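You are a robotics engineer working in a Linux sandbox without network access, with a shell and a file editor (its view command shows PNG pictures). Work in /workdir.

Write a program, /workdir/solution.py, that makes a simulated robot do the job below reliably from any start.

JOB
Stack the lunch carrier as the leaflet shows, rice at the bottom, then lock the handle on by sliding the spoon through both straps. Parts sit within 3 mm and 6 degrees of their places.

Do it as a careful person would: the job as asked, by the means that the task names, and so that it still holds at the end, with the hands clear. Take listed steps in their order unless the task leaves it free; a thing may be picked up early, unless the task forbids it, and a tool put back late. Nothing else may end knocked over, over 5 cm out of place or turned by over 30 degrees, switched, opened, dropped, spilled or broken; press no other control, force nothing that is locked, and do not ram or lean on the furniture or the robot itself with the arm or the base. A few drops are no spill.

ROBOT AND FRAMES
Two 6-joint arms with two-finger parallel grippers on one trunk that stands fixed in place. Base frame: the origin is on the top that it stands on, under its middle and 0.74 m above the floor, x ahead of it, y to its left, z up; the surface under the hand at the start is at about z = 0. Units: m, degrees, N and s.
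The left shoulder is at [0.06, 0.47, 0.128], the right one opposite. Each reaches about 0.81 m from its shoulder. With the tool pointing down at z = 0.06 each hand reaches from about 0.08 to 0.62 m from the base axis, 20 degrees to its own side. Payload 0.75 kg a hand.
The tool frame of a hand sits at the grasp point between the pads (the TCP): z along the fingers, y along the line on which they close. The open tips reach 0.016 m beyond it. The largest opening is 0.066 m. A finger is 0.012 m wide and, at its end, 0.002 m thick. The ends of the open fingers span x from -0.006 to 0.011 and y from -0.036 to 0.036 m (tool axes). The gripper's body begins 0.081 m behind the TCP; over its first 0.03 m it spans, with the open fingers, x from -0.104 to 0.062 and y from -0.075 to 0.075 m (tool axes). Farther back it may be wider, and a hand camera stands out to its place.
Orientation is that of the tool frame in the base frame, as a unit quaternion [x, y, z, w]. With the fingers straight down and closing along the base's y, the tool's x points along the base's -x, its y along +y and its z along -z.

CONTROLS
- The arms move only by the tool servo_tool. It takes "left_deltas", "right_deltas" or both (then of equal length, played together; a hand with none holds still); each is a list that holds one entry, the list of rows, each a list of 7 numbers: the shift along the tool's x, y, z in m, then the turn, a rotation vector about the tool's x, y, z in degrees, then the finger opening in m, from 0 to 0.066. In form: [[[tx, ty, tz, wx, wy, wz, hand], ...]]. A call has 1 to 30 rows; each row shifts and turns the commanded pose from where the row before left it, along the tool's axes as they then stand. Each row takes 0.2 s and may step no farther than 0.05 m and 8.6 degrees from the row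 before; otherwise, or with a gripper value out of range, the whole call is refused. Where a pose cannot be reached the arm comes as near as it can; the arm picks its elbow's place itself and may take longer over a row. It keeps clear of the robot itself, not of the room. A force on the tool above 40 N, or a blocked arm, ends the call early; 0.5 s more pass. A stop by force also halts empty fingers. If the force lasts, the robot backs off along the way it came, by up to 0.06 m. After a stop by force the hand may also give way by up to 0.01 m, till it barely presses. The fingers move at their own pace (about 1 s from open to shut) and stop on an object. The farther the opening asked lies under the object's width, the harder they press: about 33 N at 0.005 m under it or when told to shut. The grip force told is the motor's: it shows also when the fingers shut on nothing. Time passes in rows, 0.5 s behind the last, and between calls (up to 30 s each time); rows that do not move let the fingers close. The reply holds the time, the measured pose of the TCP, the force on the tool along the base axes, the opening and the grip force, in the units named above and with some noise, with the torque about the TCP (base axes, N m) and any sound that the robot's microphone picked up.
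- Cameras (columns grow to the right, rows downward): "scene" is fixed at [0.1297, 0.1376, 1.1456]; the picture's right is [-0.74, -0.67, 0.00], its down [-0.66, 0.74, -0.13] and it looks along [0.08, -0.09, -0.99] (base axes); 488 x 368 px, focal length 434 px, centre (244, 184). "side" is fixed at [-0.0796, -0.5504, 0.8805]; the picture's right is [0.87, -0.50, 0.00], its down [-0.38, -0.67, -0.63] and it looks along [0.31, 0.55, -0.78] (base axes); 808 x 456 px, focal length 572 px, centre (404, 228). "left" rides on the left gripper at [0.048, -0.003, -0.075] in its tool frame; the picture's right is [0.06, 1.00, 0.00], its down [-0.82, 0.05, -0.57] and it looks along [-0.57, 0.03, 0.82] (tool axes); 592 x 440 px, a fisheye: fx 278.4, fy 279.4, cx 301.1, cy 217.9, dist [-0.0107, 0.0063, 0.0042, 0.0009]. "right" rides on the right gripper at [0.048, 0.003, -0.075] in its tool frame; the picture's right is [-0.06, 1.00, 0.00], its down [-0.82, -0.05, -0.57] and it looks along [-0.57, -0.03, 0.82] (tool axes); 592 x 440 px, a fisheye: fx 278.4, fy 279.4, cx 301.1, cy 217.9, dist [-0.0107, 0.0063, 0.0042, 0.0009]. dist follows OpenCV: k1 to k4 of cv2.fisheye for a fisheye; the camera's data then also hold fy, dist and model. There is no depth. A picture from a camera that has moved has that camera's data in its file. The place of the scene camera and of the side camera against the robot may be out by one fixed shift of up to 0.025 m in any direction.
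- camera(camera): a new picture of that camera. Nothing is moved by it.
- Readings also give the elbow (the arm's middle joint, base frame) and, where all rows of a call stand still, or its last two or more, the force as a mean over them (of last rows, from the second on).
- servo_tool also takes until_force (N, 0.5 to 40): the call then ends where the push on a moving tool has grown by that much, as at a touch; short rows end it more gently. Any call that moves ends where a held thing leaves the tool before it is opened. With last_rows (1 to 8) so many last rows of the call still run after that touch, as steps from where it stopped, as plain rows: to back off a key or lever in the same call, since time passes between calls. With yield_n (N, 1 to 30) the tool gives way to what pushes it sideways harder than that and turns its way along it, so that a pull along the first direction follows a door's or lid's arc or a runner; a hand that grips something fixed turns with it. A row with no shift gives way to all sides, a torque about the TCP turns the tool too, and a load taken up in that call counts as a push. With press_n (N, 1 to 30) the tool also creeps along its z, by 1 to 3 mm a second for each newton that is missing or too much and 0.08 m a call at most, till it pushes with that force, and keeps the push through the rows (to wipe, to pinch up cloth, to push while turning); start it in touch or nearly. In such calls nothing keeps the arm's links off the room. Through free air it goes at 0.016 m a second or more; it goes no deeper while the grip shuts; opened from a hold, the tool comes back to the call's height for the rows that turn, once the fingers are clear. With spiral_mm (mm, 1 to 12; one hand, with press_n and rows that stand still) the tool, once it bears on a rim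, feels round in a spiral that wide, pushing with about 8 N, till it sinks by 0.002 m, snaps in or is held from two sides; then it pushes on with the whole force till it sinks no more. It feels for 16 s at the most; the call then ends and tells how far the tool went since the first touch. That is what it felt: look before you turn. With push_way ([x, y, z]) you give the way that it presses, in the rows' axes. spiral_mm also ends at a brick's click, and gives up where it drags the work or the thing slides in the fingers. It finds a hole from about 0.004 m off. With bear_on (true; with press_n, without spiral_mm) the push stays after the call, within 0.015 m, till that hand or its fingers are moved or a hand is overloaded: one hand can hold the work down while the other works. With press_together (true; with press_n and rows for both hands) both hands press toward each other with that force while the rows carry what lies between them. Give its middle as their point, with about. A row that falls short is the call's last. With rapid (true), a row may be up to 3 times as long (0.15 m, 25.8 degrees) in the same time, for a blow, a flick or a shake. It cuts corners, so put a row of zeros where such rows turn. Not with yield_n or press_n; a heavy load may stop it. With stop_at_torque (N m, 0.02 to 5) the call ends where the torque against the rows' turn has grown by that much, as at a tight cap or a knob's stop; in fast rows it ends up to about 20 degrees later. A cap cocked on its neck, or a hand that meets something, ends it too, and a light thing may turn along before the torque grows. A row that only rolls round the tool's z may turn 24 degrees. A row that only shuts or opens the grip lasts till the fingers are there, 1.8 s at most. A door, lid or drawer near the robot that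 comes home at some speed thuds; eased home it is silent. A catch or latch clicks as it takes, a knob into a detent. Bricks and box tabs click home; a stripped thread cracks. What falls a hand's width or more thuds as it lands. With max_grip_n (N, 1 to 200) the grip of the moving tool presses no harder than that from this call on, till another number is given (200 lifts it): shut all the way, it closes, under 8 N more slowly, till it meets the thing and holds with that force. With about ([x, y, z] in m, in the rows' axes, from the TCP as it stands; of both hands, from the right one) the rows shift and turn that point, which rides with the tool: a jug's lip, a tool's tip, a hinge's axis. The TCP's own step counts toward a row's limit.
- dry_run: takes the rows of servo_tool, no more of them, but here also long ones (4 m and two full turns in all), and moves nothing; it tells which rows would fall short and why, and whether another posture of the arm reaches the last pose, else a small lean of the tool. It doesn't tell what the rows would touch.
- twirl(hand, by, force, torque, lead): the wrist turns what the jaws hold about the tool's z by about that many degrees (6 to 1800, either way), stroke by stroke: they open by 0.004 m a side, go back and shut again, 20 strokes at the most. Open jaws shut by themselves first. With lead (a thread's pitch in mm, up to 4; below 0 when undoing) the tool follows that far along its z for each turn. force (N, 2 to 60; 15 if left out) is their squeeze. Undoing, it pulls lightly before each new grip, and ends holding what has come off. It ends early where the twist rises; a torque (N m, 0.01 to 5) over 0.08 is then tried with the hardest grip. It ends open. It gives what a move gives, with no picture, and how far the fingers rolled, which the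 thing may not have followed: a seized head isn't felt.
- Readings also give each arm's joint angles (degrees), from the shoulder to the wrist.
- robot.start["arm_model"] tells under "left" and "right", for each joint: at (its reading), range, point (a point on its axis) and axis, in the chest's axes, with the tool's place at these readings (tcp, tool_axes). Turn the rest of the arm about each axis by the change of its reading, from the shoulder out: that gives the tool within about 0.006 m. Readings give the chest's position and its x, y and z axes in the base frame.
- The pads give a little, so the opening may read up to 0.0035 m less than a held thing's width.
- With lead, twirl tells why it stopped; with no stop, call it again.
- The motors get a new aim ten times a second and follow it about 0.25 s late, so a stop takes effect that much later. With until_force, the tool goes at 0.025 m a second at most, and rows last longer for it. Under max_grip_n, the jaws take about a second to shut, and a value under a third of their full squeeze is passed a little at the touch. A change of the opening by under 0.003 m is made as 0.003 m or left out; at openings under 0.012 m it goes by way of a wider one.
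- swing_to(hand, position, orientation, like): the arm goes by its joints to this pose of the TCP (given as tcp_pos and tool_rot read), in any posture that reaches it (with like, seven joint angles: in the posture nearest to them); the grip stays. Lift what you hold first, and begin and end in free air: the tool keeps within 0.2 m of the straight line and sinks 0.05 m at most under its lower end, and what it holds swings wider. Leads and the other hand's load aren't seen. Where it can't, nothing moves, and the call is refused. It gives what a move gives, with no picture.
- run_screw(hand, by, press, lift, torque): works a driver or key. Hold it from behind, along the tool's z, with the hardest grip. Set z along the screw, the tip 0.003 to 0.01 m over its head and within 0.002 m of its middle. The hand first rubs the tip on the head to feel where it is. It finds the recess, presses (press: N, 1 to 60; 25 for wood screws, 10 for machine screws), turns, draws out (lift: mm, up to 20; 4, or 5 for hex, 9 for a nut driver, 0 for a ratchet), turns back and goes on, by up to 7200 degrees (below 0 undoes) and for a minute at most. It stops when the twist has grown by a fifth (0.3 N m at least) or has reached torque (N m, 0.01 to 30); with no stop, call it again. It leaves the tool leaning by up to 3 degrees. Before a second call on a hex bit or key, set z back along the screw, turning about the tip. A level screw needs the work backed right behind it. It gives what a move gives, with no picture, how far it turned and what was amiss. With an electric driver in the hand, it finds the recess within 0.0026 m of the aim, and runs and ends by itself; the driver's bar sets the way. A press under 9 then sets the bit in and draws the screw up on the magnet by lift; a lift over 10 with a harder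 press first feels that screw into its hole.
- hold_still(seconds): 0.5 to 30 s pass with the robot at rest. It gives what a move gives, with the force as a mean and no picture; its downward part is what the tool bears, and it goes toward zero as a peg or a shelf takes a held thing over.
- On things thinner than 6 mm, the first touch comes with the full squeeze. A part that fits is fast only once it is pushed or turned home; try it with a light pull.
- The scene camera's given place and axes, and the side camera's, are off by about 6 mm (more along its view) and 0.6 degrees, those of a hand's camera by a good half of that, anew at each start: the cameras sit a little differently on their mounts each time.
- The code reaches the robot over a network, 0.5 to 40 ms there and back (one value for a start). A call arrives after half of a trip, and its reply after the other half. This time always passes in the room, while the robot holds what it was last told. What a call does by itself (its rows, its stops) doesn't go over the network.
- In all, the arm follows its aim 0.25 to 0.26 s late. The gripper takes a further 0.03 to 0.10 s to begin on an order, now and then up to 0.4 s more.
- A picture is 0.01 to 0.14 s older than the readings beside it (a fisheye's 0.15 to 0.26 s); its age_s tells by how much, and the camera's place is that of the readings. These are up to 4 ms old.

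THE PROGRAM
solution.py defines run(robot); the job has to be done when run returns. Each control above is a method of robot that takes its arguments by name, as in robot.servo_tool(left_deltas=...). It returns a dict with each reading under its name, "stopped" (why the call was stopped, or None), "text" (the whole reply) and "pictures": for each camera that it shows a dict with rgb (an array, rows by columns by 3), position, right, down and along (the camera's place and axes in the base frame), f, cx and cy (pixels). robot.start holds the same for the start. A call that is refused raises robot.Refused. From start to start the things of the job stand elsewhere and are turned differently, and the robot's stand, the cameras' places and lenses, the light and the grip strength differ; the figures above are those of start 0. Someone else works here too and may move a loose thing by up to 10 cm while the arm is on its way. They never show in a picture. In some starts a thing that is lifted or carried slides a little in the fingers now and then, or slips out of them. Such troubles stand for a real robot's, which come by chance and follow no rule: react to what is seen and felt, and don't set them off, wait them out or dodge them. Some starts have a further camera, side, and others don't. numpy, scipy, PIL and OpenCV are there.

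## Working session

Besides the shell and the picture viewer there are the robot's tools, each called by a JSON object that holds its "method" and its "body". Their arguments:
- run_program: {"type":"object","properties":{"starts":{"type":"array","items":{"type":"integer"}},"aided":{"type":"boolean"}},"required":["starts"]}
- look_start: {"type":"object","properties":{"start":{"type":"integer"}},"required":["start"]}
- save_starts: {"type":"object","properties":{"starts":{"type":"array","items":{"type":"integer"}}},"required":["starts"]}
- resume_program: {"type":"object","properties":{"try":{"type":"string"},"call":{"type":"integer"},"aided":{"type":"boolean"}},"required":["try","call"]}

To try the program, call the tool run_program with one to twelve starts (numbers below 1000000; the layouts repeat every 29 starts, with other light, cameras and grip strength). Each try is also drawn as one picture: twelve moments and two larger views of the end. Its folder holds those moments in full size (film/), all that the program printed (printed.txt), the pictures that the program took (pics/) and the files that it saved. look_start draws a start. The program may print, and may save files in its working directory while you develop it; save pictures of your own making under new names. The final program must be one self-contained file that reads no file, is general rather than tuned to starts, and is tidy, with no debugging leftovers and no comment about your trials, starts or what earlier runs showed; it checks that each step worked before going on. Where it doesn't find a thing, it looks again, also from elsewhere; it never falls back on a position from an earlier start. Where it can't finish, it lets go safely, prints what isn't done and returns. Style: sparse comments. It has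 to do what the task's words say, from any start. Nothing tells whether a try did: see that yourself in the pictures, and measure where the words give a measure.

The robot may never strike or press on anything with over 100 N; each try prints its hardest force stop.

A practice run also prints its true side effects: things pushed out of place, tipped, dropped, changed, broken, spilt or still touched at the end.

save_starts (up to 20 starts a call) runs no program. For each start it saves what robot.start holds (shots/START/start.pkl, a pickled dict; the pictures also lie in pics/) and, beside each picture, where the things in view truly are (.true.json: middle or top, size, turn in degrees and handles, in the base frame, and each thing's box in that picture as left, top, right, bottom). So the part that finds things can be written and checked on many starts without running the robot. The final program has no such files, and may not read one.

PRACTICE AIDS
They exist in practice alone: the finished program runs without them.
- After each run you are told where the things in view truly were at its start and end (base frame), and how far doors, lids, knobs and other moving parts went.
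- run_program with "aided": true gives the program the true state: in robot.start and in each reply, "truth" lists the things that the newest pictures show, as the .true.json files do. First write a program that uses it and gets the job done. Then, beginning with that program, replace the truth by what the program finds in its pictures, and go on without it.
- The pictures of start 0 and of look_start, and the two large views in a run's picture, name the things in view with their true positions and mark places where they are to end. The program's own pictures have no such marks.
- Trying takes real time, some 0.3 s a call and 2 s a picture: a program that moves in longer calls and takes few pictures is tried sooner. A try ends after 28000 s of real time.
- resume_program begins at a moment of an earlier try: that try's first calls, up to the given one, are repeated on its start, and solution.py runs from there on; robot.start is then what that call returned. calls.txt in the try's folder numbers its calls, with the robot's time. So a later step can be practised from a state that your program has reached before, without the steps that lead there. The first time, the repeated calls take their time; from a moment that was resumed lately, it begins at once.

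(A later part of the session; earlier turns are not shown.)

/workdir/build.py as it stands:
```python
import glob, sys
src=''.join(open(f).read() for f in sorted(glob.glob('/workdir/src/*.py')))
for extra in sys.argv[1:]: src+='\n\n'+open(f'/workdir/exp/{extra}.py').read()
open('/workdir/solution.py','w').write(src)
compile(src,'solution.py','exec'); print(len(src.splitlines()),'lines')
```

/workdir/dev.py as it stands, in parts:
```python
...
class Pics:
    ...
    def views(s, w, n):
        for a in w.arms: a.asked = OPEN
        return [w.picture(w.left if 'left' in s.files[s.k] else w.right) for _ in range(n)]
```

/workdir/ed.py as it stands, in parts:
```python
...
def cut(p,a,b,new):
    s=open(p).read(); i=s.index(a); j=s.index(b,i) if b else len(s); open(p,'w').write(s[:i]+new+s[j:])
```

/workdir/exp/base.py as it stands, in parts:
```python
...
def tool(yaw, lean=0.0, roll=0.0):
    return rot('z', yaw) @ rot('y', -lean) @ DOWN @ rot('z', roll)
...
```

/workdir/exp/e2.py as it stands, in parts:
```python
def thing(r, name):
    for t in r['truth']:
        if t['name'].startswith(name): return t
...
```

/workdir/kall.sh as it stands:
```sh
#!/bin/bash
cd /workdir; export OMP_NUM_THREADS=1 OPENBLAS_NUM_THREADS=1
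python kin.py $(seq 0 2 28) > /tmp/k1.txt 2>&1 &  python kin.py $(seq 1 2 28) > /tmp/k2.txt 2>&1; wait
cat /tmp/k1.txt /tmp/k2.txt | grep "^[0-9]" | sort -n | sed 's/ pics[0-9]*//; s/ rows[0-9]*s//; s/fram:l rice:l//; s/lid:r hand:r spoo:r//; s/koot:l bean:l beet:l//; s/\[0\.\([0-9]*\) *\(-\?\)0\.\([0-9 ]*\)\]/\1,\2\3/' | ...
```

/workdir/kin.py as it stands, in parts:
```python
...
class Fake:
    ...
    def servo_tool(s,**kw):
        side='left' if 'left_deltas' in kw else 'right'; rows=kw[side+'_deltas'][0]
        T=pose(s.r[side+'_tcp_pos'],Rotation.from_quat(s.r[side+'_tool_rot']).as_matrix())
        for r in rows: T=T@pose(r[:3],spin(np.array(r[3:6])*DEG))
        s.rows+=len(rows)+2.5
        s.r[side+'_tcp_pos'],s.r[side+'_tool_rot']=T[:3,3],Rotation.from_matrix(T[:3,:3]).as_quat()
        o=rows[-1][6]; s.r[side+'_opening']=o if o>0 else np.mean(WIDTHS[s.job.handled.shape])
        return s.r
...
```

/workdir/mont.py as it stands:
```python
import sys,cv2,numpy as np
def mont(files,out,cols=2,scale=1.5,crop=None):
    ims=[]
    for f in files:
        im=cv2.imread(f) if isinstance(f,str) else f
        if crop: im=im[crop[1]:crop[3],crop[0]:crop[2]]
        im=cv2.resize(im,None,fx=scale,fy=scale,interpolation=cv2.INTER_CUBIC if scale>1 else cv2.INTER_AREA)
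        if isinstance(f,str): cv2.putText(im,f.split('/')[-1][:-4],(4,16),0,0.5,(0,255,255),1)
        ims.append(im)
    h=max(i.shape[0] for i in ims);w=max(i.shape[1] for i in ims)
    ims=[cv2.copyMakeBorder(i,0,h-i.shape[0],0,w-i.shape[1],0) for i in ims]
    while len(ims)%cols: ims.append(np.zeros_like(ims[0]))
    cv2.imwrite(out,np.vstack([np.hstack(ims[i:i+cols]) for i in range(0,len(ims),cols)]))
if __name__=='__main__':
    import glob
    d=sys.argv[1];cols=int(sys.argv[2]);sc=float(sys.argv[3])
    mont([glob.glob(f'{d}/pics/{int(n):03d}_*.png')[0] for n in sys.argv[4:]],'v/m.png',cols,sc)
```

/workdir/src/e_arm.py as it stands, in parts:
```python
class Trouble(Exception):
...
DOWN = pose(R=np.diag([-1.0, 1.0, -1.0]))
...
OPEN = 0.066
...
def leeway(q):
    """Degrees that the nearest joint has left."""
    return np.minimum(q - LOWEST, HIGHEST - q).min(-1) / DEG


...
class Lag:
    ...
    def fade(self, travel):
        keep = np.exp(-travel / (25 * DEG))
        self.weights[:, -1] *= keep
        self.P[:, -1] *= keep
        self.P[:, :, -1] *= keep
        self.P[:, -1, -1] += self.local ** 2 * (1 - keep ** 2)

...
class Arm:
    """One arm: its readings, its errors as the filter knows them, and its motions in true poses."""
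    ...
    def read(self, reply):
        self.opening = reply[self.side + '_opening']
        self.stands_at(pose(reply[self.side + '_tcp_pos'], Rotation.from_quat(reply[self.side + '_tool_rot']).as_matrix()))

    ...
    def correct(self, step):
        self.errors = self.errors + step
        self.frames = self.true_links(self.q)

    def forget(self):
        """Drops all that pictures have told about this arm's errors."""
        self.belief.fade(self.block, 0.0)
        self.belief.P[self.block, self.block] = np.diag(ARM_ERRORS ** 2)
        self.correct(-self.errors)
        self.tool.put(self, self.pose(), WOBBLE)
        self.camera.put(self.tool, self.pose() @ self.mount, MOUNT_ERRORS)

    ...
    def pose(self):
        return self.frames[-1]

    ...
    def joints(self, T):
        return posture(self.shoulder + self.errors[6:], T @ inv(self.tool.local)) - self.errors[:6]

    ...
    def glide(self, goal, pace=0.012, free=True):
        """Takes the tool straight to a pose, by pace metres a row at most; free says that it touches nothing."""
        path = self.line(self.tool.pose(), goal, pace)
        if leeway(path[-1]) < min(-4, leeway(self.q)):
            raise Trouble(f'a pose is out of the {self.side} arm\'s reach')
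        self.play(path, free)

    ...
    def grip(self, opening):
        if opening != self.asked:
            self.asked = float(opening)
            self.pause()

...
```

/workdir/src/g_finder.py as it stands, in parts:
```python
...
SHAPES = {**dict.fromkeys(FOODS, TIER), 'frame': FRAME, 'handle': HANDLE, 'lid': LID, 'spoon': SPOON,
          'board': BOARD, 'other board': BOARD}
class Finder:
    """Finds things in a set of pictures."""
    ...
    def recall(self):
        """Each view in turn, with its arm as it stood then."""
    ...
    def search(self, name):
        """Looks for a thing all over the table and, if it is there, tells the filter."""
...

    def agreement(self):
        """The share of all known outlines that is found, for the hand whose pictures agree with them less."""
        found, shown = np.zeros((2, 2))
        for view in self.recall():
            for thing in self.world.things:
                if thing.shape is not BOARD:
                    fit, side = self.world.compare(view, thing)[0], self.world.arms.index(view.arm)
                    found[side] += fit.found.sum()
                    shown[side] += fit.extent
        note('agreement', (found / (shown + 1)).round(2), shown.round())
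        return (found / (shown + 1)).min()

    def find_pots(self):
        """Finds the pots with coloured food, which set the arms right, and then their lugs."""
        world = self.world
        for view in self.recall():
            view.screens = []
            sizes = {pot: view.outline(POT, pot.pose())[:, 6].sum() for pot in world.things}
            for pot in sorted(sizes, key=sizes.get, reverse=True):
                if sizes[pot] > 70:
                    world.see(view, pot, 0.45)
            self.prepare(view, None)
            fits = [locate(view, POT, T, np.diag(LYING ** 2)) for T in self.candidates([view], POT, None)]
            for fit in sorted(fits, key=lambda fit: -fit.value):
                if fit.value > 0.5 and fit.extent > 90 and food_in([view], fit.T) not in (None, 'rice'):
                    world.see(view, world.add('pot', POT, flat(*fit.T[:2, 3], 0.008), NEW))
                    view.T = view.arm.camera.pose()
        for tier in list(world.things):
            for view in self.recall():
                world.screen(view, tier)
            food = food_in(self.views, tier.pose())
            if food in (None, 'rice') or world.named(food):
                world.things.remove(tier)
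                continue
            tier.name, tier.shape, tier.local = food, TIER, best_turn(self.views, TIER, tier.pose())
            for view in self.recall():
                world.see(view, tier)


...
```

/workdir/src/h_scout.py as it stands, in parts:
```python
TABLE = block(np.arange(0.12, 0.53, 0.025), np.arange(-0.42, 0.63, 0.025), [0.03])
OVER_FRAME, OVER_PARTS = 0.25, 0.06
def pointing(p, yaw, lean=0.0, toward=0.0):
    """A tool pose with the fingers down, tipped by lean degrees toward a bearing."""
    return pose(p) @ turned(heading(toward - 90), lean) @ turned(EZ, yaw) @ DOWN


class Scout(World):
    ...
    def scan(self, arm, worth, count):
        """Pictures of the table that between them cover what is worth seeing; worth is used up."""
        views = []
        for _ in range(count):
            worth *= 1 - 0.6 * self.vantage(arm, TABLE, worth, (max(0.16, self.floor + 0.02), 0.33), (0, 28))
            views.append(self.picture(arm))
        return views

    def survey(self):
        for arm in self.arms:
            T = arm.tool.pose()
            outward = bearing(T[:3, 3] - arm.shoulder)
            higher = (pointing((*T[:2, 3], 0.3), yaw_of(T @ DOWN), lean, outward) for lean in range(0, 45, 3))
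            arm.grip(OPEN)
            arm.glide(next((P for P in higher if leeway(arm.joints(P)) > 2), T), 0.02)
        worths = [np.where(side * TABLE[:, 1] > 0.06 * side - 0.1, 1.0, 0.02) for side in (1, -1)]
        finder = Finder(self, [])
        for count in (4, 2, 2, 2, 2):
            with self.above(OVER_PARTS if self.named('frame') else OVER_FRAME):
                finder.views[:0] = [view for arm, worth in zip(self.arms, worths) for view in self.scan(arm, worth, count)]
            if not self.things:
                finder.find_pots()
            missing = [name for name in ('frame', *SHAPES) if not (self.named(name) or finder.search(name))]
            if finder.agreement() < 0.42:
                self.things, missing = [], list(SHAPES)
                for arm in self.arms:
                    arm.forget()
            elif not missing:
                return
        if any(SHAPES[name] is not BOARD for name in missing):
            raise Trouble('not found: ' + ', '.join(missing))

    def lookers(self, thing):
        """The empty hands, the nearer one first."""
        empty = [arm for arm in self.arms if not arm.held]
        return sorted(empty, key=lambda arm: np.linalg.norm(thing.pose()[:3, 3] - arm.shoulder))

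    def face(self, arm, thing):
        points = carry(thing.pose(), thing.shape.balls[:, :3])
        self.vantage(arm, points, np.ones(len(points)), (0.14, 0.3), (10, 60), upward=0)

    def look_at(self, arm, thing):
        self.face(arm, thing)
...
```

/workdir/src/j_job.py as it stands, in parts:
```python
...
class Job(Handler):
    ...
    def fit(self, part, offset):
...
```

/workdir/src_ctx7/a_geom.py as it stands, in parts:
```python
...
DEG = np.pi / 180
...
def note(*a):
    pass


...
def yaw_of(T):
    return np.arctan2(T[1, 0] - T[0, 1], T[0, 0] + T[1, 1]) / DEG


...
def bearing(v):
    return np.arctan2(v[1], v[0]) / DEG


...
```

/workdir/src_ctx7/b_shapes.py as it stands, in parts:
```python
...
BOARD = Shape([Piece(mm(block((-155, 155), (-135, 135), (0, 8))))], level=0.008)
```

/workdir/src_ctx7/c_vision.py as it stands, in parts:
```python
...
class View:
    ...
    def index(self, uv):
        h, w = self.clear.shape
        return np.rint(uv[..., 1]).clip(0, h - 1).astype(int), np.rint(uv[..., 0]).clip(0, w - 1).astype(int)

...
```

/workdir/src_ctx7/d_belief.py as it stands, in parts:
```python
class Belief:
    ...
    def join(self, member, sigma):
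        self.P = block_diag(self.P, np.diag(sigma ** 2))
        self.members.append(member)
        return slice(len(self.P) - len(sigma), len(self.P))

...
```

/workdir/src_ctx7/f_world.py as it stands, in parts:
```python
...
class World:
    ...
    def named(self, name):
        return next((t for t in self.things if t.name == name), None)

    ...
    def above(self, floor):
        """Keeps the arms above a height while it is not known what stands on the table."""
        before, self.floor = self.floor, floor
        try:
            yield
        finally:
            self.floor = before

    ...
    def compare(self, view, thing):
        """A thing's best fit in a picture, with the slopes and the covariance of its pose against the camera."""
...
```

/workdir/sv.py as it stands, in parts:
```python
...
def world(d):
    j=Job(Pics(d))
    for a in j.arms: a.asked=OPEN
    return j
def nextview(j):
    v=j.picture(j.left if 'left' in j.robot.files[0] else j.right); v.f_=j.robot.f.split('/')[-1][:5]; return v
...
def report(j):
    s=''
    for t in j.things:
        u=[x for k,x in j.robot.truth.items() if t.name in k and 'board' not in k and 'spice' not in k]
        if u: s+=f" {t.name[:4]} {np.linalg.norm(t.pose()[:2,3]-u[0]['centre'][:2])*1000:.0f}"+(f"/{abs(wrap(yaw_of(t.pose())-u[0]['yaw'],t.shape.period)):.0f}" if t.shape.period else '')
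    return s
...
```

{"method": "save_starts", "body": {"starts": [2910,2911,2912,2913,2914,2915,2916,2917,2918,2919,2920,2921,2922,2923,2924,2925,2926,2927,2928,2929]}}

```text
shots/2910: start.pkl, pics/000_scene.true.json, pics/000_right.true.json, pics/000_left.true.json, pics/000_side.true.json
shots/2911: start.pkl, pics/000_scene.true.json, pics/000_right.true.json, pics/000_left.true.json, pics/000_side.true.json
shots/2912: start.pkl, pics/000_scene.true.json, pics/000_right.true.json, pics/000_left.true.json, pics/000_side.true.json
shots/2913: start.pkl, pics/000_scene.true.json, pics/000_right.true.json, pics/000_left.true.json, pics/000_side.true.json
shots/2914: start.pkl, pics/000_scene.true.json, pics/000_right.true.json, pics/000_left.true.json, pics/000_side.true.json
shots/2915: start.pkl, pics/000_scene.true.json, pics/000_right.true.json, pics/000_left.true.json, pics/000_side.true.json
shots/2916: start.pkl, pics/000_scene.true.json, pics/000_right.true.json, pics/000_left.true.json, pics/000_side.true.json
shots/2917: start.pkl, pics/000_scene.true.json, pics/000_right.true.json, pics/000_left.true.json, pics/000_side.true.json
shots/2918: start.pkl, pics/000_scene.true.json, pics/000_right.true.json, pics/000_left.true.json, pics/000_side.true.json
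shots/2919: start.pkl, pics/000_scene.true.json, pics/000_right.true.json, pics/000_left.true.json, pics/000_side.true.json
shots/2920: start.pkl, pics/000_scene.true.json, pics/000_right.true.json, pics/000_left.true.json, pics/000_side.true.json
shots/2921: start.pkl, pics/000_scene.true.json, pics/000_right.true.json, pics/000_left.true.json, pics/000_side.true.json
shots/2922: start.pkl, pics/000_scene.true.json, pics/000_right.true.json, pics/000_left.true.json, pics/000_side.true.json
shots/2923: start.pkl, pics/000_scene.true.json, pics/000_right.true.json, pics/000_left.true.json, pics/000_side.true.json
shots/2924: start.pkl, pics/000_scene.true.json, pics/000_right.true.json, pics/000_left.true.json, pics/000_side.true.json
shots/2925: start.pkl, pics/000_scene.true.json, pics/000_right.true.json, pics/000_left.true.json, pics/000_side.true.json
shots/2926: start.pkl, pics/000_scene.true.json, pics/000_right.true.json, pics/000_left.true.json, pics/000_side.true.json
shots/2927: start.pkl, pics/000_scene.true.json, pics/000_right.true.json, pics/000_left.true.json, pics/000_side.true.json
shots/2928: start.pkl, pics/000_scene.true.json, pics/000_right.true.json, pics/000_left.true.json, pics/000_side.true.json
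shots/2929: start.pkl, pics/000_scene.true.json, pics/000_right.true.json, pics/000_left.true.json, pics/000_side.true.json
```

{"method": "save_starts", "body": {"starts": [2930,2931,2932,2933,2934,2935,2936,2938,2939,2940,2941,2945,2946]}}

```text
shots/2930: start.pkl, pics/000_scene.true.json, pics/000_right.true.json, pics/000_left.true.json, pics/000_side.true.json
shots/2931: start.pkl, pics/000_scene.true.json, pics/000_right.true.json, pics/000_left.true.json, pics/000_side.true.json
shots/2932: start.pkl, pics/000_scene.true.json, pics/000_right.true.json, pics/000_left.true.json, pics/000_side.true.json
shots/2933: start.pkl, pics/000_scene.true.json, pics/000_right.true.json, pics/000_left.true.json, pics/000_side.true.json
shots/2934: start.pkl, pics/000_scene.true.json, pics/000_right.true.json, pics/000_left.true.json, pics/000_side.true.json
shots/2935: start.pkl, pics/000_scene.true.json, pics/000_right.true.json, pics/000_left.true.json, pics/000_side.true.json
shots/2936: start.pkl, pics/000_scene.true.json, pics/000_right.true.json, pics/000_left.true.json, pics/000_side.true.json
shots/2938: start.pkl, pics/000_scene.true.json, pics/000_right.true.json, pics/000_left.true.json, pics/000_side.true.json
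shots/2939: start.pkl, pics/000_scene.true.json, pics/000_right.true.json, pics/000_left.true.json, pics/000_side.true.json
shots/2940: start.pkl, pics/000_scene.true.json, pics/000_right.true.json, pics/000_left.true.json, pics/000_side.true.json
shots/2941: start.pkl, pics/000_scene.true.json, pics/000_right.true.json, pics/000_left.true.json, pics/000_side.true.json
shots/2945: start.pkl, pics/000_scene.true.json, pics/000_right.true.json, pics/000_left.true.json, pics/000_side.true.json
shots/2946: start.pkl, pics/000_scene.true.json, pics/000_right.true.json, pics/000_left.true.json, pics/000_side.true.json
```

```bash
cd /workdir && export OMP_NUM_THREADS=1 OPENBLAS_NUM_THREADS=1 && cat > t42.py <<'EOF'
from sv import *
import dev
def quiet(*a):
    if a[0]=='agreement': OUT.append(str(a[1]))
dev.note=quiet
for d in sys.argv[1:]:
    OUT=[]; j=world(d); F=Finder(j,[nextview(j) for _ in range(8)]); F.find_pots()
    missing=[n for n in ('frame',*SHAPES) if not (j.named(n) or F.search(n))]
    t=time.time(); F.agreement(); r=report(j).split()[1::2]
    print(d.replace('_start',' '),OUT[0],missing or '','worst',max(int(x.split('/')[0]) for x in r),max(int((x+'/0').split('/')[1]) for x in r),flush=True)
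EOF
L=($(ls runs | grep "^02[4-7]")); A=(); B=(); for i in ${!L[@]}; do if ((i%2)); then A+=(${L[$i]}); else B+=(${L[$i]}); fi; done
(python t42.py ${A[@]} > /tmp/s1.txt 2>&1 & python t42.py ${B[@]} > /tmp/s2.txt 2>&1; wait); sort /tmp/s1.txt /tmp/s2.txt | paste - -
```

```text
Still running in the background as job /tmp/bash_jobs.1000/bd9844955f30 (pid 6059).
```

```bash
sleep 120; sort /tmp/s1.txt /tmp/s2.txt | paste - -; cat /tmp/bash_jobs.1000/bd9844955f30/rc
```

```text
024 2900 [0.5  0.61]  worst 9 1	024 2910 [0.62 0.66]  worst 3 1
024 2911 [0.6  0.71]  worst 5 1	024 2912 [0.57 0.62]  worst 5 1
024 2913 [0.6  0.64]  worst 8 1	024 2914 [0.62 0.68]  worst 7 0
024 2915 [0.61 0.64]  worst 11 1	024 2916 [0.63 0.6 ]  worst 5 1
024 2917 [0.56 0.56]  worst 13 1	024 2918 [0.57 0.66]  worst 3 0
024 2919 [0.52 0.62]  worst 9 2	024 2920 [0.64 0.61]  worst 4 0
025 2921 [0.6  0.67]  worst 6 1	025 2922 [0.65 0.55]  worst 8 1
025 2923 [0.57 0.69]  worst 3 1	025 2924 [0.59 0.65]  worst 5 1
025 2925 [0.6  0.65]  worst 5 0	025 2926 [0.5  0.61]  worst 3 1
025 2927 [0.6  0.63]  worst 4 1	025 2928 [0.6  0.64]  worst 6 1
025 2929 [0.58 0.62]  worst 9 1	025 2933 [0.64 0.7 ]  worst 6 1
025 2945 [0.61 0.66]  worst 5 1	025 2946 [0.6  0.66]  worst 9 1
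026 2930 [0.64 0.66]  worst 5 1	026 2931 [0.53 0.69]  worst 3 1
026 2932 [0.57 0.67]  worst 6 1	026 2934 [0.62 0.63]  worst 8 0
026 2935 [0.59 0.67]  worst 4 1	026 2936 [0.64 0.63]  worst 5 1
026 2937 [0.62 0.62]  worst 3 1	026 2938 [0.59 0.65]  worst 5 4
026 2939 [0.59 0.66]  worst 6 1	026 2940 [0.62 0.67]  worst 5 0
026 2941 [0.57 0.67]  worst 4 1	026 2942 [0.63 0.65]  worst 9 2
027 2921 [0.6  0.66]  worst 6 1	027 2935 [0.59 0.66]  worst 4 1
027 2937 [0.62 0.63]  worst 3 0	027 2942 [0.63 0.66]  worst 8 2
0
```

```bash
cd /workdir && export OMP_NUM_THREADS=1 OPENBLAS_NUM_THREADS=1 && cat > t43.py <<'EOF'
from sv import *
import dev
dev.note=lambda *a: print(*a) if a[0]=='agreement' else None
d=sys.argv[1]; j=world(d); F=Finder(j,[nextview(j) for _ in range(8)])
new=Finder.find_pots; ns=dict(vars(dev)); exec(open('src_ctx7/g_finder.py').read(),ns)
if sys.argv[2]=='old': ns['Finder'].find_pots(F)
else:
    a=j.left; a.correct(np.r_[np.array([0,3,-3,9,0,6])*DEG,0,0,0]); j.belief.fade(a.block,.15); F.find_pots()
print([n for n in ('frame',*SHAPES) if not (j.named(n) or F.search(n))]); F.agreement(); print(report(j))
j.things=[]
for a in j.arms: a.forget()
if sys.argv[2]=='old': F.views[:0]=[nextview(j) for _ in range(4)]
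F.find_pots(); print([n for n in ('frame',*SHAPES) if not (j.named(n) or F.search(n))]); F.agreement(); print(report(j))
EOF
(python t43.py 026_start2937 old > /tmp/s1.txt 2>&1 & python t43.py 025_start2926 bias > /tmp/s2.txt 2>&1; wait); cat /tmp/s1.txt /tmp/s2.txt
```

```text
['frame', 'frame']
agreement [0.59 0.41] [2959. 2732.]
 bean 7/2 beet 11/2 koot 7/2 samb 36/0 rice 10/1 hand 24/3 lid 30 spoo 20/4
[]
agreement [0.62 0.62] [5286. 4784.]
 bean 1/0 koot 2/0 samb 2/0 beet 2/0 fram 1/0 rice 2/0 hand 3/0 lid 4 spoo 3/0
['frame', 'rice', 'kootu', 'beetroot', 'frame', 'other board']
agreement [0.27 0.66] [ 993. 1731.]
 bean 72/3 samb 6/1 hand 7/2 lid 2 spoo 6/2
[]
agreement [0.5  0.61] [4145. 2733.]
 bean 3/0 koot 4/0 beet 3/1 samb 3/0 fram 2/0 rice 3/0 hand 3/0 lid 0 spoo 2/0
```

```bash
cd /workdir && export OMP_NUM_THREADS=1 OPENBLAS_NUM_THREADS=1 && python - <<'EOF'
from ed import *
cut('src/g_finder.py','    def agreement(self):','    def find_pots(self):','''    def agreement(self):
        """The least share of a thing's outline that either hand finds in its pictures; a mere glimpse counts as a half."""
        things = [thing for thing in self.world.things if thing.shape is not BOARD]
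        found, shown = np.zeros((2, 2, len(things)))
        for view in self.recall():
            fits, side = [self.world.compare(view, thing)[0] for thing in things], self.world.arms.index(view.arm)
            found[side] += [fit.found.sum() for fit in fits]
            shown[side] += [fit.extent for fit in fits]
        note('agreement', sorted((round(float((f + 30) / (s + 60)), 2), a + t.name, int(s)) for a, F, S in zip('lr', found, shown) for t, f, s in zip(things, F, S))[:2])
        return ((found + 30) / (shown + 60)).min(initial=1)

''')
cut('src/h_scout.py','    def survey(self):','    def lookers(self','''    def survey(self):
        for arm in self.arms:
            T = arm.tool.pose()
            outward = bearing(T[:3, 3] - arm.shoulder)
            higher = (pointing((*T[:2, 3], 0.3), yaw_of(T @ DOWN), lean, outward) for lean in range(0, 45, 3))
            arm.grip(OPEN)
            arm.glide(next((P for P in higher if leeway(arm.joints(P)) > 2), T), 0.02)
        for _ in range(4):
            missing = [name for name in self.look_round() if SHAPES[name] is not BOARD]
            if not missing:
                return
            self.things = []
            for arm in self.arms:
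                arm.forget()
        raise Trouble('not found: ' + ', '.join(missing))

    def look_round(self):
        """Looks over the table with both hands; returns what is missing, or all names if their pictures disagree."""
        worths = [np.where(side * TABLE[:, 1] > 0.06 * side - 0.1, 1.0, 0.02) for side in (1, -1)]
        finder = Finder(self, [])
        for count in (4, 2, 2, 2):
            with self.above(OVER_PARTS if self.named('frame') else OVER_FRAME):
                for arm, worth in zip(self.arms, worths):
                    finder.views += self.scan(arm, worth, count)
            if not self.things:
                finder.find_pots()
            missing = [name for name in dict.fromkeys(('frame', *SHAPES)) if not (self.named(name) or finder.search(name))]
            if finder.agreement() < 0.27:
                return list(SHAPES)
            if not missing:
                break
        return missing

''')
EOF
L=($(ls runs | grep "^02[4-6]")); A=(); B=(); for i in ${!L[@]}; do if ((i%2)); then A+=(${L[$i]}); else B+=(${L[$i]}); fi; done
( (python t43.py 026_start2937 old; python t42.py ${A[@]}) > /tmp/s1.txt 2>&1 & (python t43.py 025_start2926 bias; python t42.py ${B[@]}) > /tmp/s2.txt 2>&1; wait) > /dev/null 2>&1 &
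sleep 570
```

```text
(no output)
```

```bash
sleep 570
```

```text
(no output)
```

```bash
while pgrep -f t42.py >/dev/null && [ $((++n)) -lt 50 ]; do sleep 10; done; grep -h agreement /tmp/s1.txt /tmp/s2.txt; grep -h "^02" /tmp/s1.txt /tmp/s2.txt | sort -k3 | head -8;  grep -h "^02" /tmp/s1.txt /tmp/s2.txt | wc -l
```

```text
agreement [(0.15, 'rbeans', 366), (0.17, 'rrice', 291)]
agreement [(0.48, 'rbeetroot', 9), (0.49, 'rkootu', 71)]
agreement [(0.23, 'lsambar', 137), (0.29, 'lhandle', 60)]
agreement [(0.43, 'lhandle', 126), (0.44, 'lbeetroot', 576)]
025 2922 [(0.4, 'rbeetroot', 96), (0.43, 'rkootu', 148)]  worst 8 1
024 2919 [(0.41, 'lsambar', 62), (0.43, 'lbeetroot', 492)]  worst 9 2
024 2917 [(0.42, 'rbeetroot', 97), (0.48, 'lhandle', 102)]  worst 13 1
025 2926 [(0.43, 'lhandle', 126), (0.44, 'lbeetroot', 576)]  worst 3 1
024 2900 [(0.44, 'lbeetroot', 563), (0.46, 'lrice', 714)]  worst 9 1
024 2916 [(0.46, 'rbeans', 117), (0.47, 'rkootu', 99)]  worst 5 1
024 2920 [(0.46, 'rbeetroot', 34), (0.48, 'rbeans', 142)]  worst 4 0
024 2915 [(0.46, 'rbeetroot', 69), (0.5, 'lspoon', 0)]  worst 11 1
36
```

```bash
cd /workdir && export OMP_NUM_THREADS=1 OPENBLAS_NUM_THREADS=1 && sed -i 's/finder.agreement() < 0.27/finder.agreement() < 0.3/' src/h_scout.py && cat > exp/droop.py <<'EOF'
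# dev only: the test weakens the grip on the spoon, first at the pick and then on high
DR = {'grips': 0, 'weak': False, 'was': None}
WEAK = float(np.random.default_rng().choice([1.5, 2.5, 4]))
_servo = Arm.servo
def limit(s, n):
    r = s.world.robot.servo_tool(right_deltas=[[[0.0] * 6 + [s.asked]] * 2], max_grip_n=n); DR['weak'] = n < 200; note('FAULT grip', n, r['right_finger_force'])
def servo(s, rows):
    if s.side == 'right':
        t = s.held and s.held.name
        if t == 'spoon' and DR['was'] != t: DR['grips'] += 1
        DR['was'] = t
        if t == 'spoon' and not DR['weak'] and (DR['grips'] == 1 or DR['grips'] == 2 and s.reading[2, 3] > .2): limit(s, WEAK)
        if DR['weak'] and t is None and s.asked > 0: limit(s, 200)
    return _servo(s, rows)
Arm.servo = servo
EOF
./kall.sh | awk '{print $2}' | sort | uniq -c; python build.py rec log droop
```

```text
     29 ok
1919 lines
```

{"method": "run_program", "body": {"starts": [2942,2917,2935,2937], "aided": true}}

```text
start 2942: the program ran to its end; ended at 910 s after 523 calls; force stops 0; side effects: none; picture: runs/031_start2942/film.png
truly, at the start (base frame, m): carrier frame middle [0.31, 0.08, 0.124], turned -90.0 degrees; rice tier middle [0.43, 0.263, 0.031], turned -36.0 degrees; sambar tier middle [0.204, -0.075, 0.03], turned 36.0 degrees; kootu tier middle [0.292, 0.469, 0.031], turned 171.0 degrees; beans tier middle [0.26, 0.228, 0.031], turned -87.0 degrees; beetroot tier middle [0.489, 0.433, 0.029], turned 79.0 degrees; carrier lid middle [0.261, -0.296, 0.02], turned 123.0 degrees; carrier handle middle [0.385, -0.115, 0.037], turned -90.0 degrees; locking spoon middle [0.453, -0.223, 0.019], turned -90.0 degrees; draining board middle [0.345, -0.185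, 0.01], turned -90.0 degrees; lunch carrier leaflet middle [0.633, 0.083, 0.133], turned -89.0 degrees; draining board middle [0.345, 0.345, 0.004], turned -90.0 degrees
truly, at the end (base frame, m): carrier frame middle [0.282, 0.051, 0.124], turned -112.0 degrees; rice tier middle [0.282, 0.05, 0.027], turned 68.0 degrees; sambar tier middle [0.281, 0.051, 0.067], turned 68.0 degrees; kootu tier middle [0.282, 0.05, 0.107], turned -112.0 degrees; beans tier middle [0.281, 0.05, 0.147], turned 68.0 degrees; beetroot tier middle [0.282, 0.051, 0.187], turned 68.0 degrees; carrier lid middle [0.281, 0.051, 0.216], turned -125.0 degrees; carrier handle middle [0.282, 0.052, 0.258], turned -112.0 degrees; locking spoon middle [0.274, 0.03, 0.231], turned -112.0 degrees; draining board middle [0.345, 0.345, 0.004], turned -90.0 degrees; draining board middle [0.345, -0.185, 0.01], turned -90.0 degrees; spice box lid middle [0.4, -0.38, -0.142], turned -90.0 degrees; short divider middle [0.262, -0.38, -0.163], turned -90.0 degrees; short divider middle [0.227, -0.38, -0.163], turned -90.0 degrees; draining board middle [0.35, -0.38, -0.176], turned -90.0 degrees; short divider middle [0.192, -0.38, -0.163], turned -90.0 degrees
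the spoon has turned in the fingers
the spoon has turned in the fingers
the spoon has turned in the fingers
the carrier is stacked and locked

start 2917: the program ran to its end; ended at 1231 s after 689 calls; force stops 0; side effects: none; picture: runs/031_start2917/film.png
truly, at the start (base frame, m): carrier frame middle [0.352, 0.08, 0.124], turned -11.0 degrees; rice tier middle [0.417, 0.265, 0.031], turned -90.0 degrees; sambar tier middle [0.254, -0.085, 0.031], turned -107.0 degrees; kootu tier middle [0.253, 0.402, 0.031], turned 1.0 degrees; beans tier middle [0.201, 0.218, 0.029], turned -83.0 degrees; beetroot tier middle [0.45, 0.51, 0.029], turned 107.0 degrees; carrier lid middle [0.347, -0.273, 0.02], turned 115.0 degrees; carrier handle middle [0.385, -0.115, 0.037], turned -90.0 degrees; locking spoon middle [0.453, -0.222, 0.019], turned -90.0 degrees; draining board middle [0.345, -0.185, 0.01], turned -90.0 degrees; lunch carrier leaflet middle [0.621, 0.14, 0.133], turned -86.0 degrees; draining board middle [0.345, 0.345, 0.004], turned -90.0 degrees
truly, at the end (base frame, m): carrier frame middle [0.281, 0.052, 0.124], turned 65.0 degrees; rice tier middle [0.281, 0.051, 0.027], turned 65.0 degrees; sambar tier middle [0.282, 0.051, 0.067], turned -115.0 degrees; kootu tier middle [0.281, 0.05, 0.107], turned 65.0 degrees; beans tier middle [0.282, 0.05, 0.147], turned -115.0 degrees; beetroot tier middle [0.281, 0.05, 0.187], turned 65.0 degrees; carrier lid middle [0.281, 0.051, 0.216], turned 78.0 degrees; carrier handle middle [0.281, 0.051, 0.258], turned -114.0 degrees; locking spoon middle [0.342, -0.227, 0.012], turned 122.0 degrees; draining board middle [0.345, 0.345, 0.004], turned -90.0 degrees; draining board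 middle [0.373, -0.16, 0.01], turned -88.0 degrees; lunch carrier leaflet middle [0.621, 0.14, 0.133], turned -86.0 degrees
the spoon has turned in the fingers
the spoon has turned in the fingers
the right arm stopped in row 4 (right hand): the held thing left the tool; the commanded pose is now the measured one
the right arm stopped in row 22 (right hand): the held thing left the tool; the commanded pose is now the measured one
the spoon is not seen in the fingers
the fingers have missed the spoon
the spoon is not seen in the fingers
the spoon is not seen in the fingers
the spoon is not seen in the fingers
the spoon is not seen in the fingers
the spoon is not seen in the fingers
not in place: spoon

start 2935: the program ran to its end; ended at 1278 s after 675 calls; force stops 1, the hardest at 40 N; side effects: none; picture: runs/031_start2935/film.png
truly, at the start (base frame, m): carrier frame middle [0.31, 0.08, 0.124], turned -90.0 degrees; rice tier middle [0.421, 0.28, 0.031], turned -97.0 degrees; sambar tier middle [0.232, -0.139, 0.031], turned -172.0 degrees; kootu tier middle [0.239, 0.486, 0.031], turned 148.0 degrees; beans tier middle [0.287, 0.284, 0.031], turned 70.0 degrees; beetroot tier middle [0.45, 0.462, 0.031], turned 19.0 degrees; carrier lid middle [0.322, -0.334, 0.02], turned 78.0 degrees; carrier handle middle [0.417, -0.051, 0.037], turned -177.0 degrees; locking spoon middle [0.456, -0.234, 0.019], turned -89.0 degrees; draining board middle [0.347, -0.199, 0.01], turned -89.0 degrees; lunch carrier leaflet middle [0.636, 0.146, 0.133], turned -88.0 degrees; draining board middle [0.359, 0.368, 0.004], turned -97.0 degrees
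truly, at the end (base frame, m): carrier frame middle [0.281, 0.04, 0.124], turned -113.0 degrees; rice tier middle [0.28, 0.039, 0.027], turned 67.0 degrees; sambar tier middle [0.28, 0.039, 0.067], turned 66.0 degrees; kootu tier middle [0.281, 0.038, 0.107], turned -113.0 degrees; beans tier middle [0.28, 0.039, 0.147], turned 66.0 degrees; beetroot tier middle [0.28, 0.04, 0.187], turned -113.0 degrees; carrier lid middle [0.28, 0.039, 0.216], turned -138.0 degrees; carrier handle middle [0.278, 0.041, 0.257], turned -113.0 degrees; locking spoon middle [0.422, -0.245, 0.012], turned -133.0 degrees; draining board middle [0.359, 0.368, 0.004], turned -97.0 degrees; draining board middle [0.405, -0.167, 0.01], turned -85.0 degrees; lunch carrier leaflet middle [0.636, 0.146, 0.133], turned -88.0 degrees
the spoon has turned in the fingers
the spoon is not seen in the fingers
the right arm stopped in row 18 (right hand): the held thing left the tool; the commanded pose is now the measured one
the right arm stopped in row 4 (right hand): the force on the tool passed its limit at 40 N (the readings are from after the stop); the commanded pose is now the measured one
the fingers have missed the spoon
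the spoon is not seen in the fingers
the spoon is not seen in the fingers
the spoon is not seen in the fingers
the spoon is not seen in the fingers
the spoon is not seen in the fingers
the spoon is not seen in the fingers
not in place: spoon

start 2937: the program ran to its end; ended at 1276 s after 697 calls; force stops 3, the hardest at 53 N; side effects: none; picture: runs/031_start2937/film.png
truly, at the start (base frame, m): carrier frame middle [0.323, 0.069, 0.124], turned 83.0 degrees; rice tier middle [0.427, 0.243, 0.031], turned 27.0 degrees; sambar tier middle [0.239, -0.097, 0.031], turned -11.0 degrees; kootu tier middle [0.256, 0.48, 0.031], turned -150.0 degrees; beans tier middle [0.216, 0.279, 0.031], turned -173.0 degrees; beetroot tier middle [0.48, 0.42, 0.03], turned 117.0 degrees; carrier lid middle [0.246, -0.256, 0.02], turned 126.0 degrees; carrier handle middle [0.385, -0.115, 0.037], turned -90.0 degrees; locking spoon middle [0.453, -0.223, 0.019], turned -90.0 degrees; draining board middle [0.345, -0.185, 0.01], turned -90.0 degrees; lunch carrier leaflet middle [0.633, 0.083, 0.133], turned -91.0 degrees; draining board middle [0.338, 0.345, 0.004], turned -90.0 degrees
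truly, at the end (base frame, m): carrier frame middle [0.284, 0.062, 0.124], turned 68.0 degrees; rice tier middle [0.284, 0.061, 0.027], turned -112.0 degrees; sambar tier middle [0.284, 0.06, 0.067], turned -112.0 degrees; kootu tier middle [0.284, 0.06, 0.107], turned -112.0 degrees; beans tier middle [0.284, 0.06, 0.147], turned 68.0 degrees; beetroot tier middle [0.283, 0.061, 0.187], turned 68.0 degrees; carrier lid middle [0.284, 0.061, 0.216], turned 163.0 degrees; carrier handle middle [0.282, 0.063, 0.257], turned -112.0 degrees; locking spoon middle [0.332, -0.245, 0.012], turned 173.0 degrees; draining board middle [0.338, 0.345, 0.004], turned -90.0 degrees; draining board middle [0.372, -0.154, 0.01], turned -86.0 degrees; lunch carrier leaflet middle [0.633, 0.083, 0.133], turned -91.0 degrees
the left arm stopped in row 7 (left hand): the held thing left the tool; the commanded pose is now the measured one
the spoon has turned in the fingers
the spoon is not seen in the fingers
the spoon is not seen in the fingers
the spoon is not where it was
the fingers have missed the spoon
the right arm stopped in row 15 (right hand): the held thing left the tool; the commanded pose is now the measured one
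the spoon is not where it was
the spoon is not seen in the fingers
the right arm stopped in row 1 (right hand): the force on the tool passed its limit at 42 N (the readings are from after the stop); the commanded pose is now the measured one
the right arm stopped in row 1 (right hand): the force on the tool passed its limit at 53 N (the readings are from after the stop); the commanded pose is now the measured one
the right arm stopped in row 1 (right hand): the force on the tool passed its limit at 51 N (the readings are from after the stop); the commanded pose is now the measured one
not in place: spoon
```

```bash
cd /workdir && for n in 2917 2935; do echo == $n; sed -n '/take spoon/,$p' runs/031_start$n/log.txt | grep -v "#.* frame\|#.* handle\|STOP" | awk '/search/{s=1;print;next} s&&/^  /{next} {s=0;print}' | sed 's/; the commanded.*//; s/ frame t0.*//; s/ spoon s/ s/; s/ q \[.*//; s/TROUBLE the/!/; s/right arm stopped in//; s/ u[0-9]* / /' | head -52 | tr '\n' '|' | tr -s ' '; echo; done; grep "REL spoon\|FAULT\|TROUBLE" runs/031_start2942/log.txt | head -9 | cut -c1-120; grep FAULT runs/031_start2937/log.txt
```

```text
== 2917
[395 675s] take spoon right| r#398 s0.72 e202 d1.9/0.6| r#401 s0.68 e187 d0.3/0.3|[404 691s] gripped 0.0283|[405 692s] FAULT grip 4.0 5.4| r#407 s0.81 e128 d22.0/18.3|[407 694s] ! spoon has turned in the fingers| r#410 s0.81 e128 d0.2/0.2|[413 702s] FAULT grip 200 0.0| r#416 s0.76 e185 d4.9/1.8|[425 720s] search spoon [0.58,0.58,0.51]|[426 730s] take spoon right| r#428 s0.70 e160 d0.6/0.2| r#431 s0.69 e185 d0.4/0.2|[434 743s] gripped 0.0283| r#436 s0.59 e164 d2.2/0.9|[440 758s] FAULT grip 4.0 4.5| r#443 s0.33 e133 d20.6/15.1 JUMP|[443 759s] ! spoon has turned in the fingers| r#447 s0.36 e130 d0.5/0.6|[450 772s] FAULT grip 200 0.1| r#453 s0.06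 e181 d2.7/4.5|[462 787s] search spoon [0.53,0.51,0.41]|[466 806s] take spoon right| r#468 s0.62 e136 d2.5/0.6| r#471 s0.64 e165 d1.6/0.2|[477 822s] gripped 0.0091| r#479 s0.57 e110 d5.4/1.5|[480 831s] ! row 22 (right hand): the held thing left the tool|[492 848s] search spoon [0.49,0.48,0.44]|[493 856s] take spoon right| r#496 s0.59 e163 d2.9/1.0| r#499 s0.60 e188 d1.1/0.2|[505 886s] gripped 0.0268|[507 888s] ! spoon is not seen in the fingers|[519 904s] search spoon [0.43,0.42,0.38]|[520 912s] take spoon right| r#522 s0.58 e161 d1.4/0.4| r#525 s0.61 e187 d1.5/0.2|[531 930s] gripped 0.0|[531 930s] ! fingers have missed the spoon|[544 950s] search spoon [0.42,0.42,0.37]|[547 965s] take spoon right| r#549 s0.47 e187 d1.5/0.4| r#552 s0.48 e229 d0.3/0.5|[558 981s] gripped 0.0091| r#560 s0.60 e220 d3.2/1.8| r#565 s0.61 e281 d14.5/1.0|[566 995s] take spoon right| r#569 s0.58 e158 d1.1/0.1| r#572 s0.55 e186 d0.9/0.3|[578 1015s] gripped 0.0242|
== 2935
[363 674s] take spoon right| r#366 s0.77 e162 d1.2/0.2| r#369 s0.74 e187 d0.6/0.5|[373 691s] gripped 0.0281|[374 692s] FAULT grip 4.0 5.9| r#376 s0.76 e132 d24.4/17.3|[376 695s] ! spoon has turned in the fingers| r#379 s0.76 e132 d0.1/0.1|[382 703s] FAULT grip 200 0.0| r#385 s0.77 e186 d3.5/1.6|[394 722s] search spoon [0.65,0.65,0.57]|[395 732s] take spoon right| r#397 s0.77 e163 d0.5/0.1| r#400 s0.74 e188 d0.7/0.2|[403 746s] gripped 0.0281| r#405 s0.71 e173 d0.7/0.8|[409 760s] FAULT grip 4.0 3.3| r#412 s0.08 e176 d0.7/0.2| r#412 s0.08 e176 d0.7/0.2|[412 762s] ! spoon is not seen in the fingers| r#415 s0.17 e176 d1.3/1.3| r#415 s0.35 e134 d39.7/28.9 JUMP|[418 776s] FAULT grip 200 0.1| r#421 s0.07 e201 d3.7/5.0|[430 793s] search spoon [0.61,0.6,0.6]|[431 802s] take spoon right| r#433 s0.78 e163 d3.5/0.9| r#436 s0.78 e188 d1.2/0.1|[442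 818s] gripped 0.02|[443 819s] ! row 4 (right hand): the force on the tool passed its limit at 40 N (the readings are from after the stop)|[456 841s] search spoon [0.56,0.56,0.53]|[459 856s] take spoon right| r#461 s0.71 e184 d2.4/0.6| r#464 s0.72 e210 d0.9/0.2|[470 873s] gripped 0.0088| r#472 s0.72 e206 d3.1/0.4| r#477 s0.76 e208 d3.0/0.5|[478 887s] take spoon right| r#481 s0.77 e162 d1.2/0.1| r#484 s0.72 e186 d0.8/0.2|[490 903s] gripped 0.0|[490 903s] ! fingers have missed the spoon|[503 924s] search spoon [0.63,0.63,0.62]|[506 940s] take spoon right| r#508 s0.75 e131 d1.7/0.0| r#511 s0.72 e158 d0.9/0.3|[517 955s] gripped 0.0088| r#519 s0.74 e92 d1.5/0.9| r#524 s0.72 e201 d11.4/2.7|[525 970s] take spoon right| r#529 s0.75 e164 d5.3/0.4| r#532 s0.70 e189 d1.7/0.0|
[352 631s] FAULT grip 4.0 5.3
[354 633s] TROUBLE the spoon has turned in the fingers
[360 641s] FAULT grip 200 0.0
[383 686s] TROUBLE the spoon has turned in the fingers
[413 740s] TROUBLE the spoon has turned in the fingers
[448 810s] REL spoon est [-198.5,2.4,239.2] y0.3 t0.5 true [-199.4,2.5,238.0] y0 t1 frame t0 err[-1.0,-2.0]
[451 812s] REL spoon est [-200.5,0.7,241.4] y0.1 t0.2 true [-201.9,0.4,240.0] y0 t1 frame t0 err[-1.0,-2.0]
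[454 815s] REL spoon est [-181.1,0.0,242.3] y0.1 t0.5 true [-182.2,-0.3,241.0] y0 t2 frame t0 err[-1.0,-2.0]
[457 818s] REL spoon est [-169.0,-0.3,242.0] y0.1 t1.4 true [-170.1,-0.8,241.0] y0 t2 frame t0 err[-1.0,-2.0]
[421 745s] FAULT grip 4.0 6.1
[429 756s] FAULT grip 200 0.0
[456 810s] FAULT grip 4.0 3.4
[465 828s] FAULT grip 200 0.0
```

```bash
cd /workdir && python - <<'EOF'
import glob,cv2,numpy as np,re
ims=[]
for d,ns in (('2917',(499,507,525,572)),('2935',(436,484,532,472))):
    for n in ns:
        im=cv2.imread(f'runs/031_start{d}/fit_{n:03d}.jpg')[200:600,380:820]
        cv2.putText(im,f'{d} {n}',(2,16),0,.6,(0,255,255),2); ims.append(im)
cv2.imwrite('/workdir/v/m.png',np.vstack([np.hstack(ims[i:i+4]) for i in range(0,8,4)]))
EOF
ls runs/031_start2935/pics | tail -4; sed -n '/^\[532\|r#532/,$p' runs/031_start2935/log.txt | grep "gripped" | tr '\n' ' '
```

```text
716_right.json
716_right.png
724_right.json
724_right.png
[538 997s] gripped 0.0244 [565 1055s] gripped 0.0216 [591 1105s] gripped 0.0229 [617 1157s] gripped 0.0125 [643 1214s] gripped 0.019 [669 1270s] gripped 0.0161 [ WARN:0@0.035] global loadsave.cpp:275 findDecoder imread_('runs/031_start2917/fit_507.jpg'): can't open/read file: check file path/integrity
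Traceback (most recent call last):
  File "<stdin>", line 5, in <module>
TypeError: 'NoneType' object is not subscriptable
```

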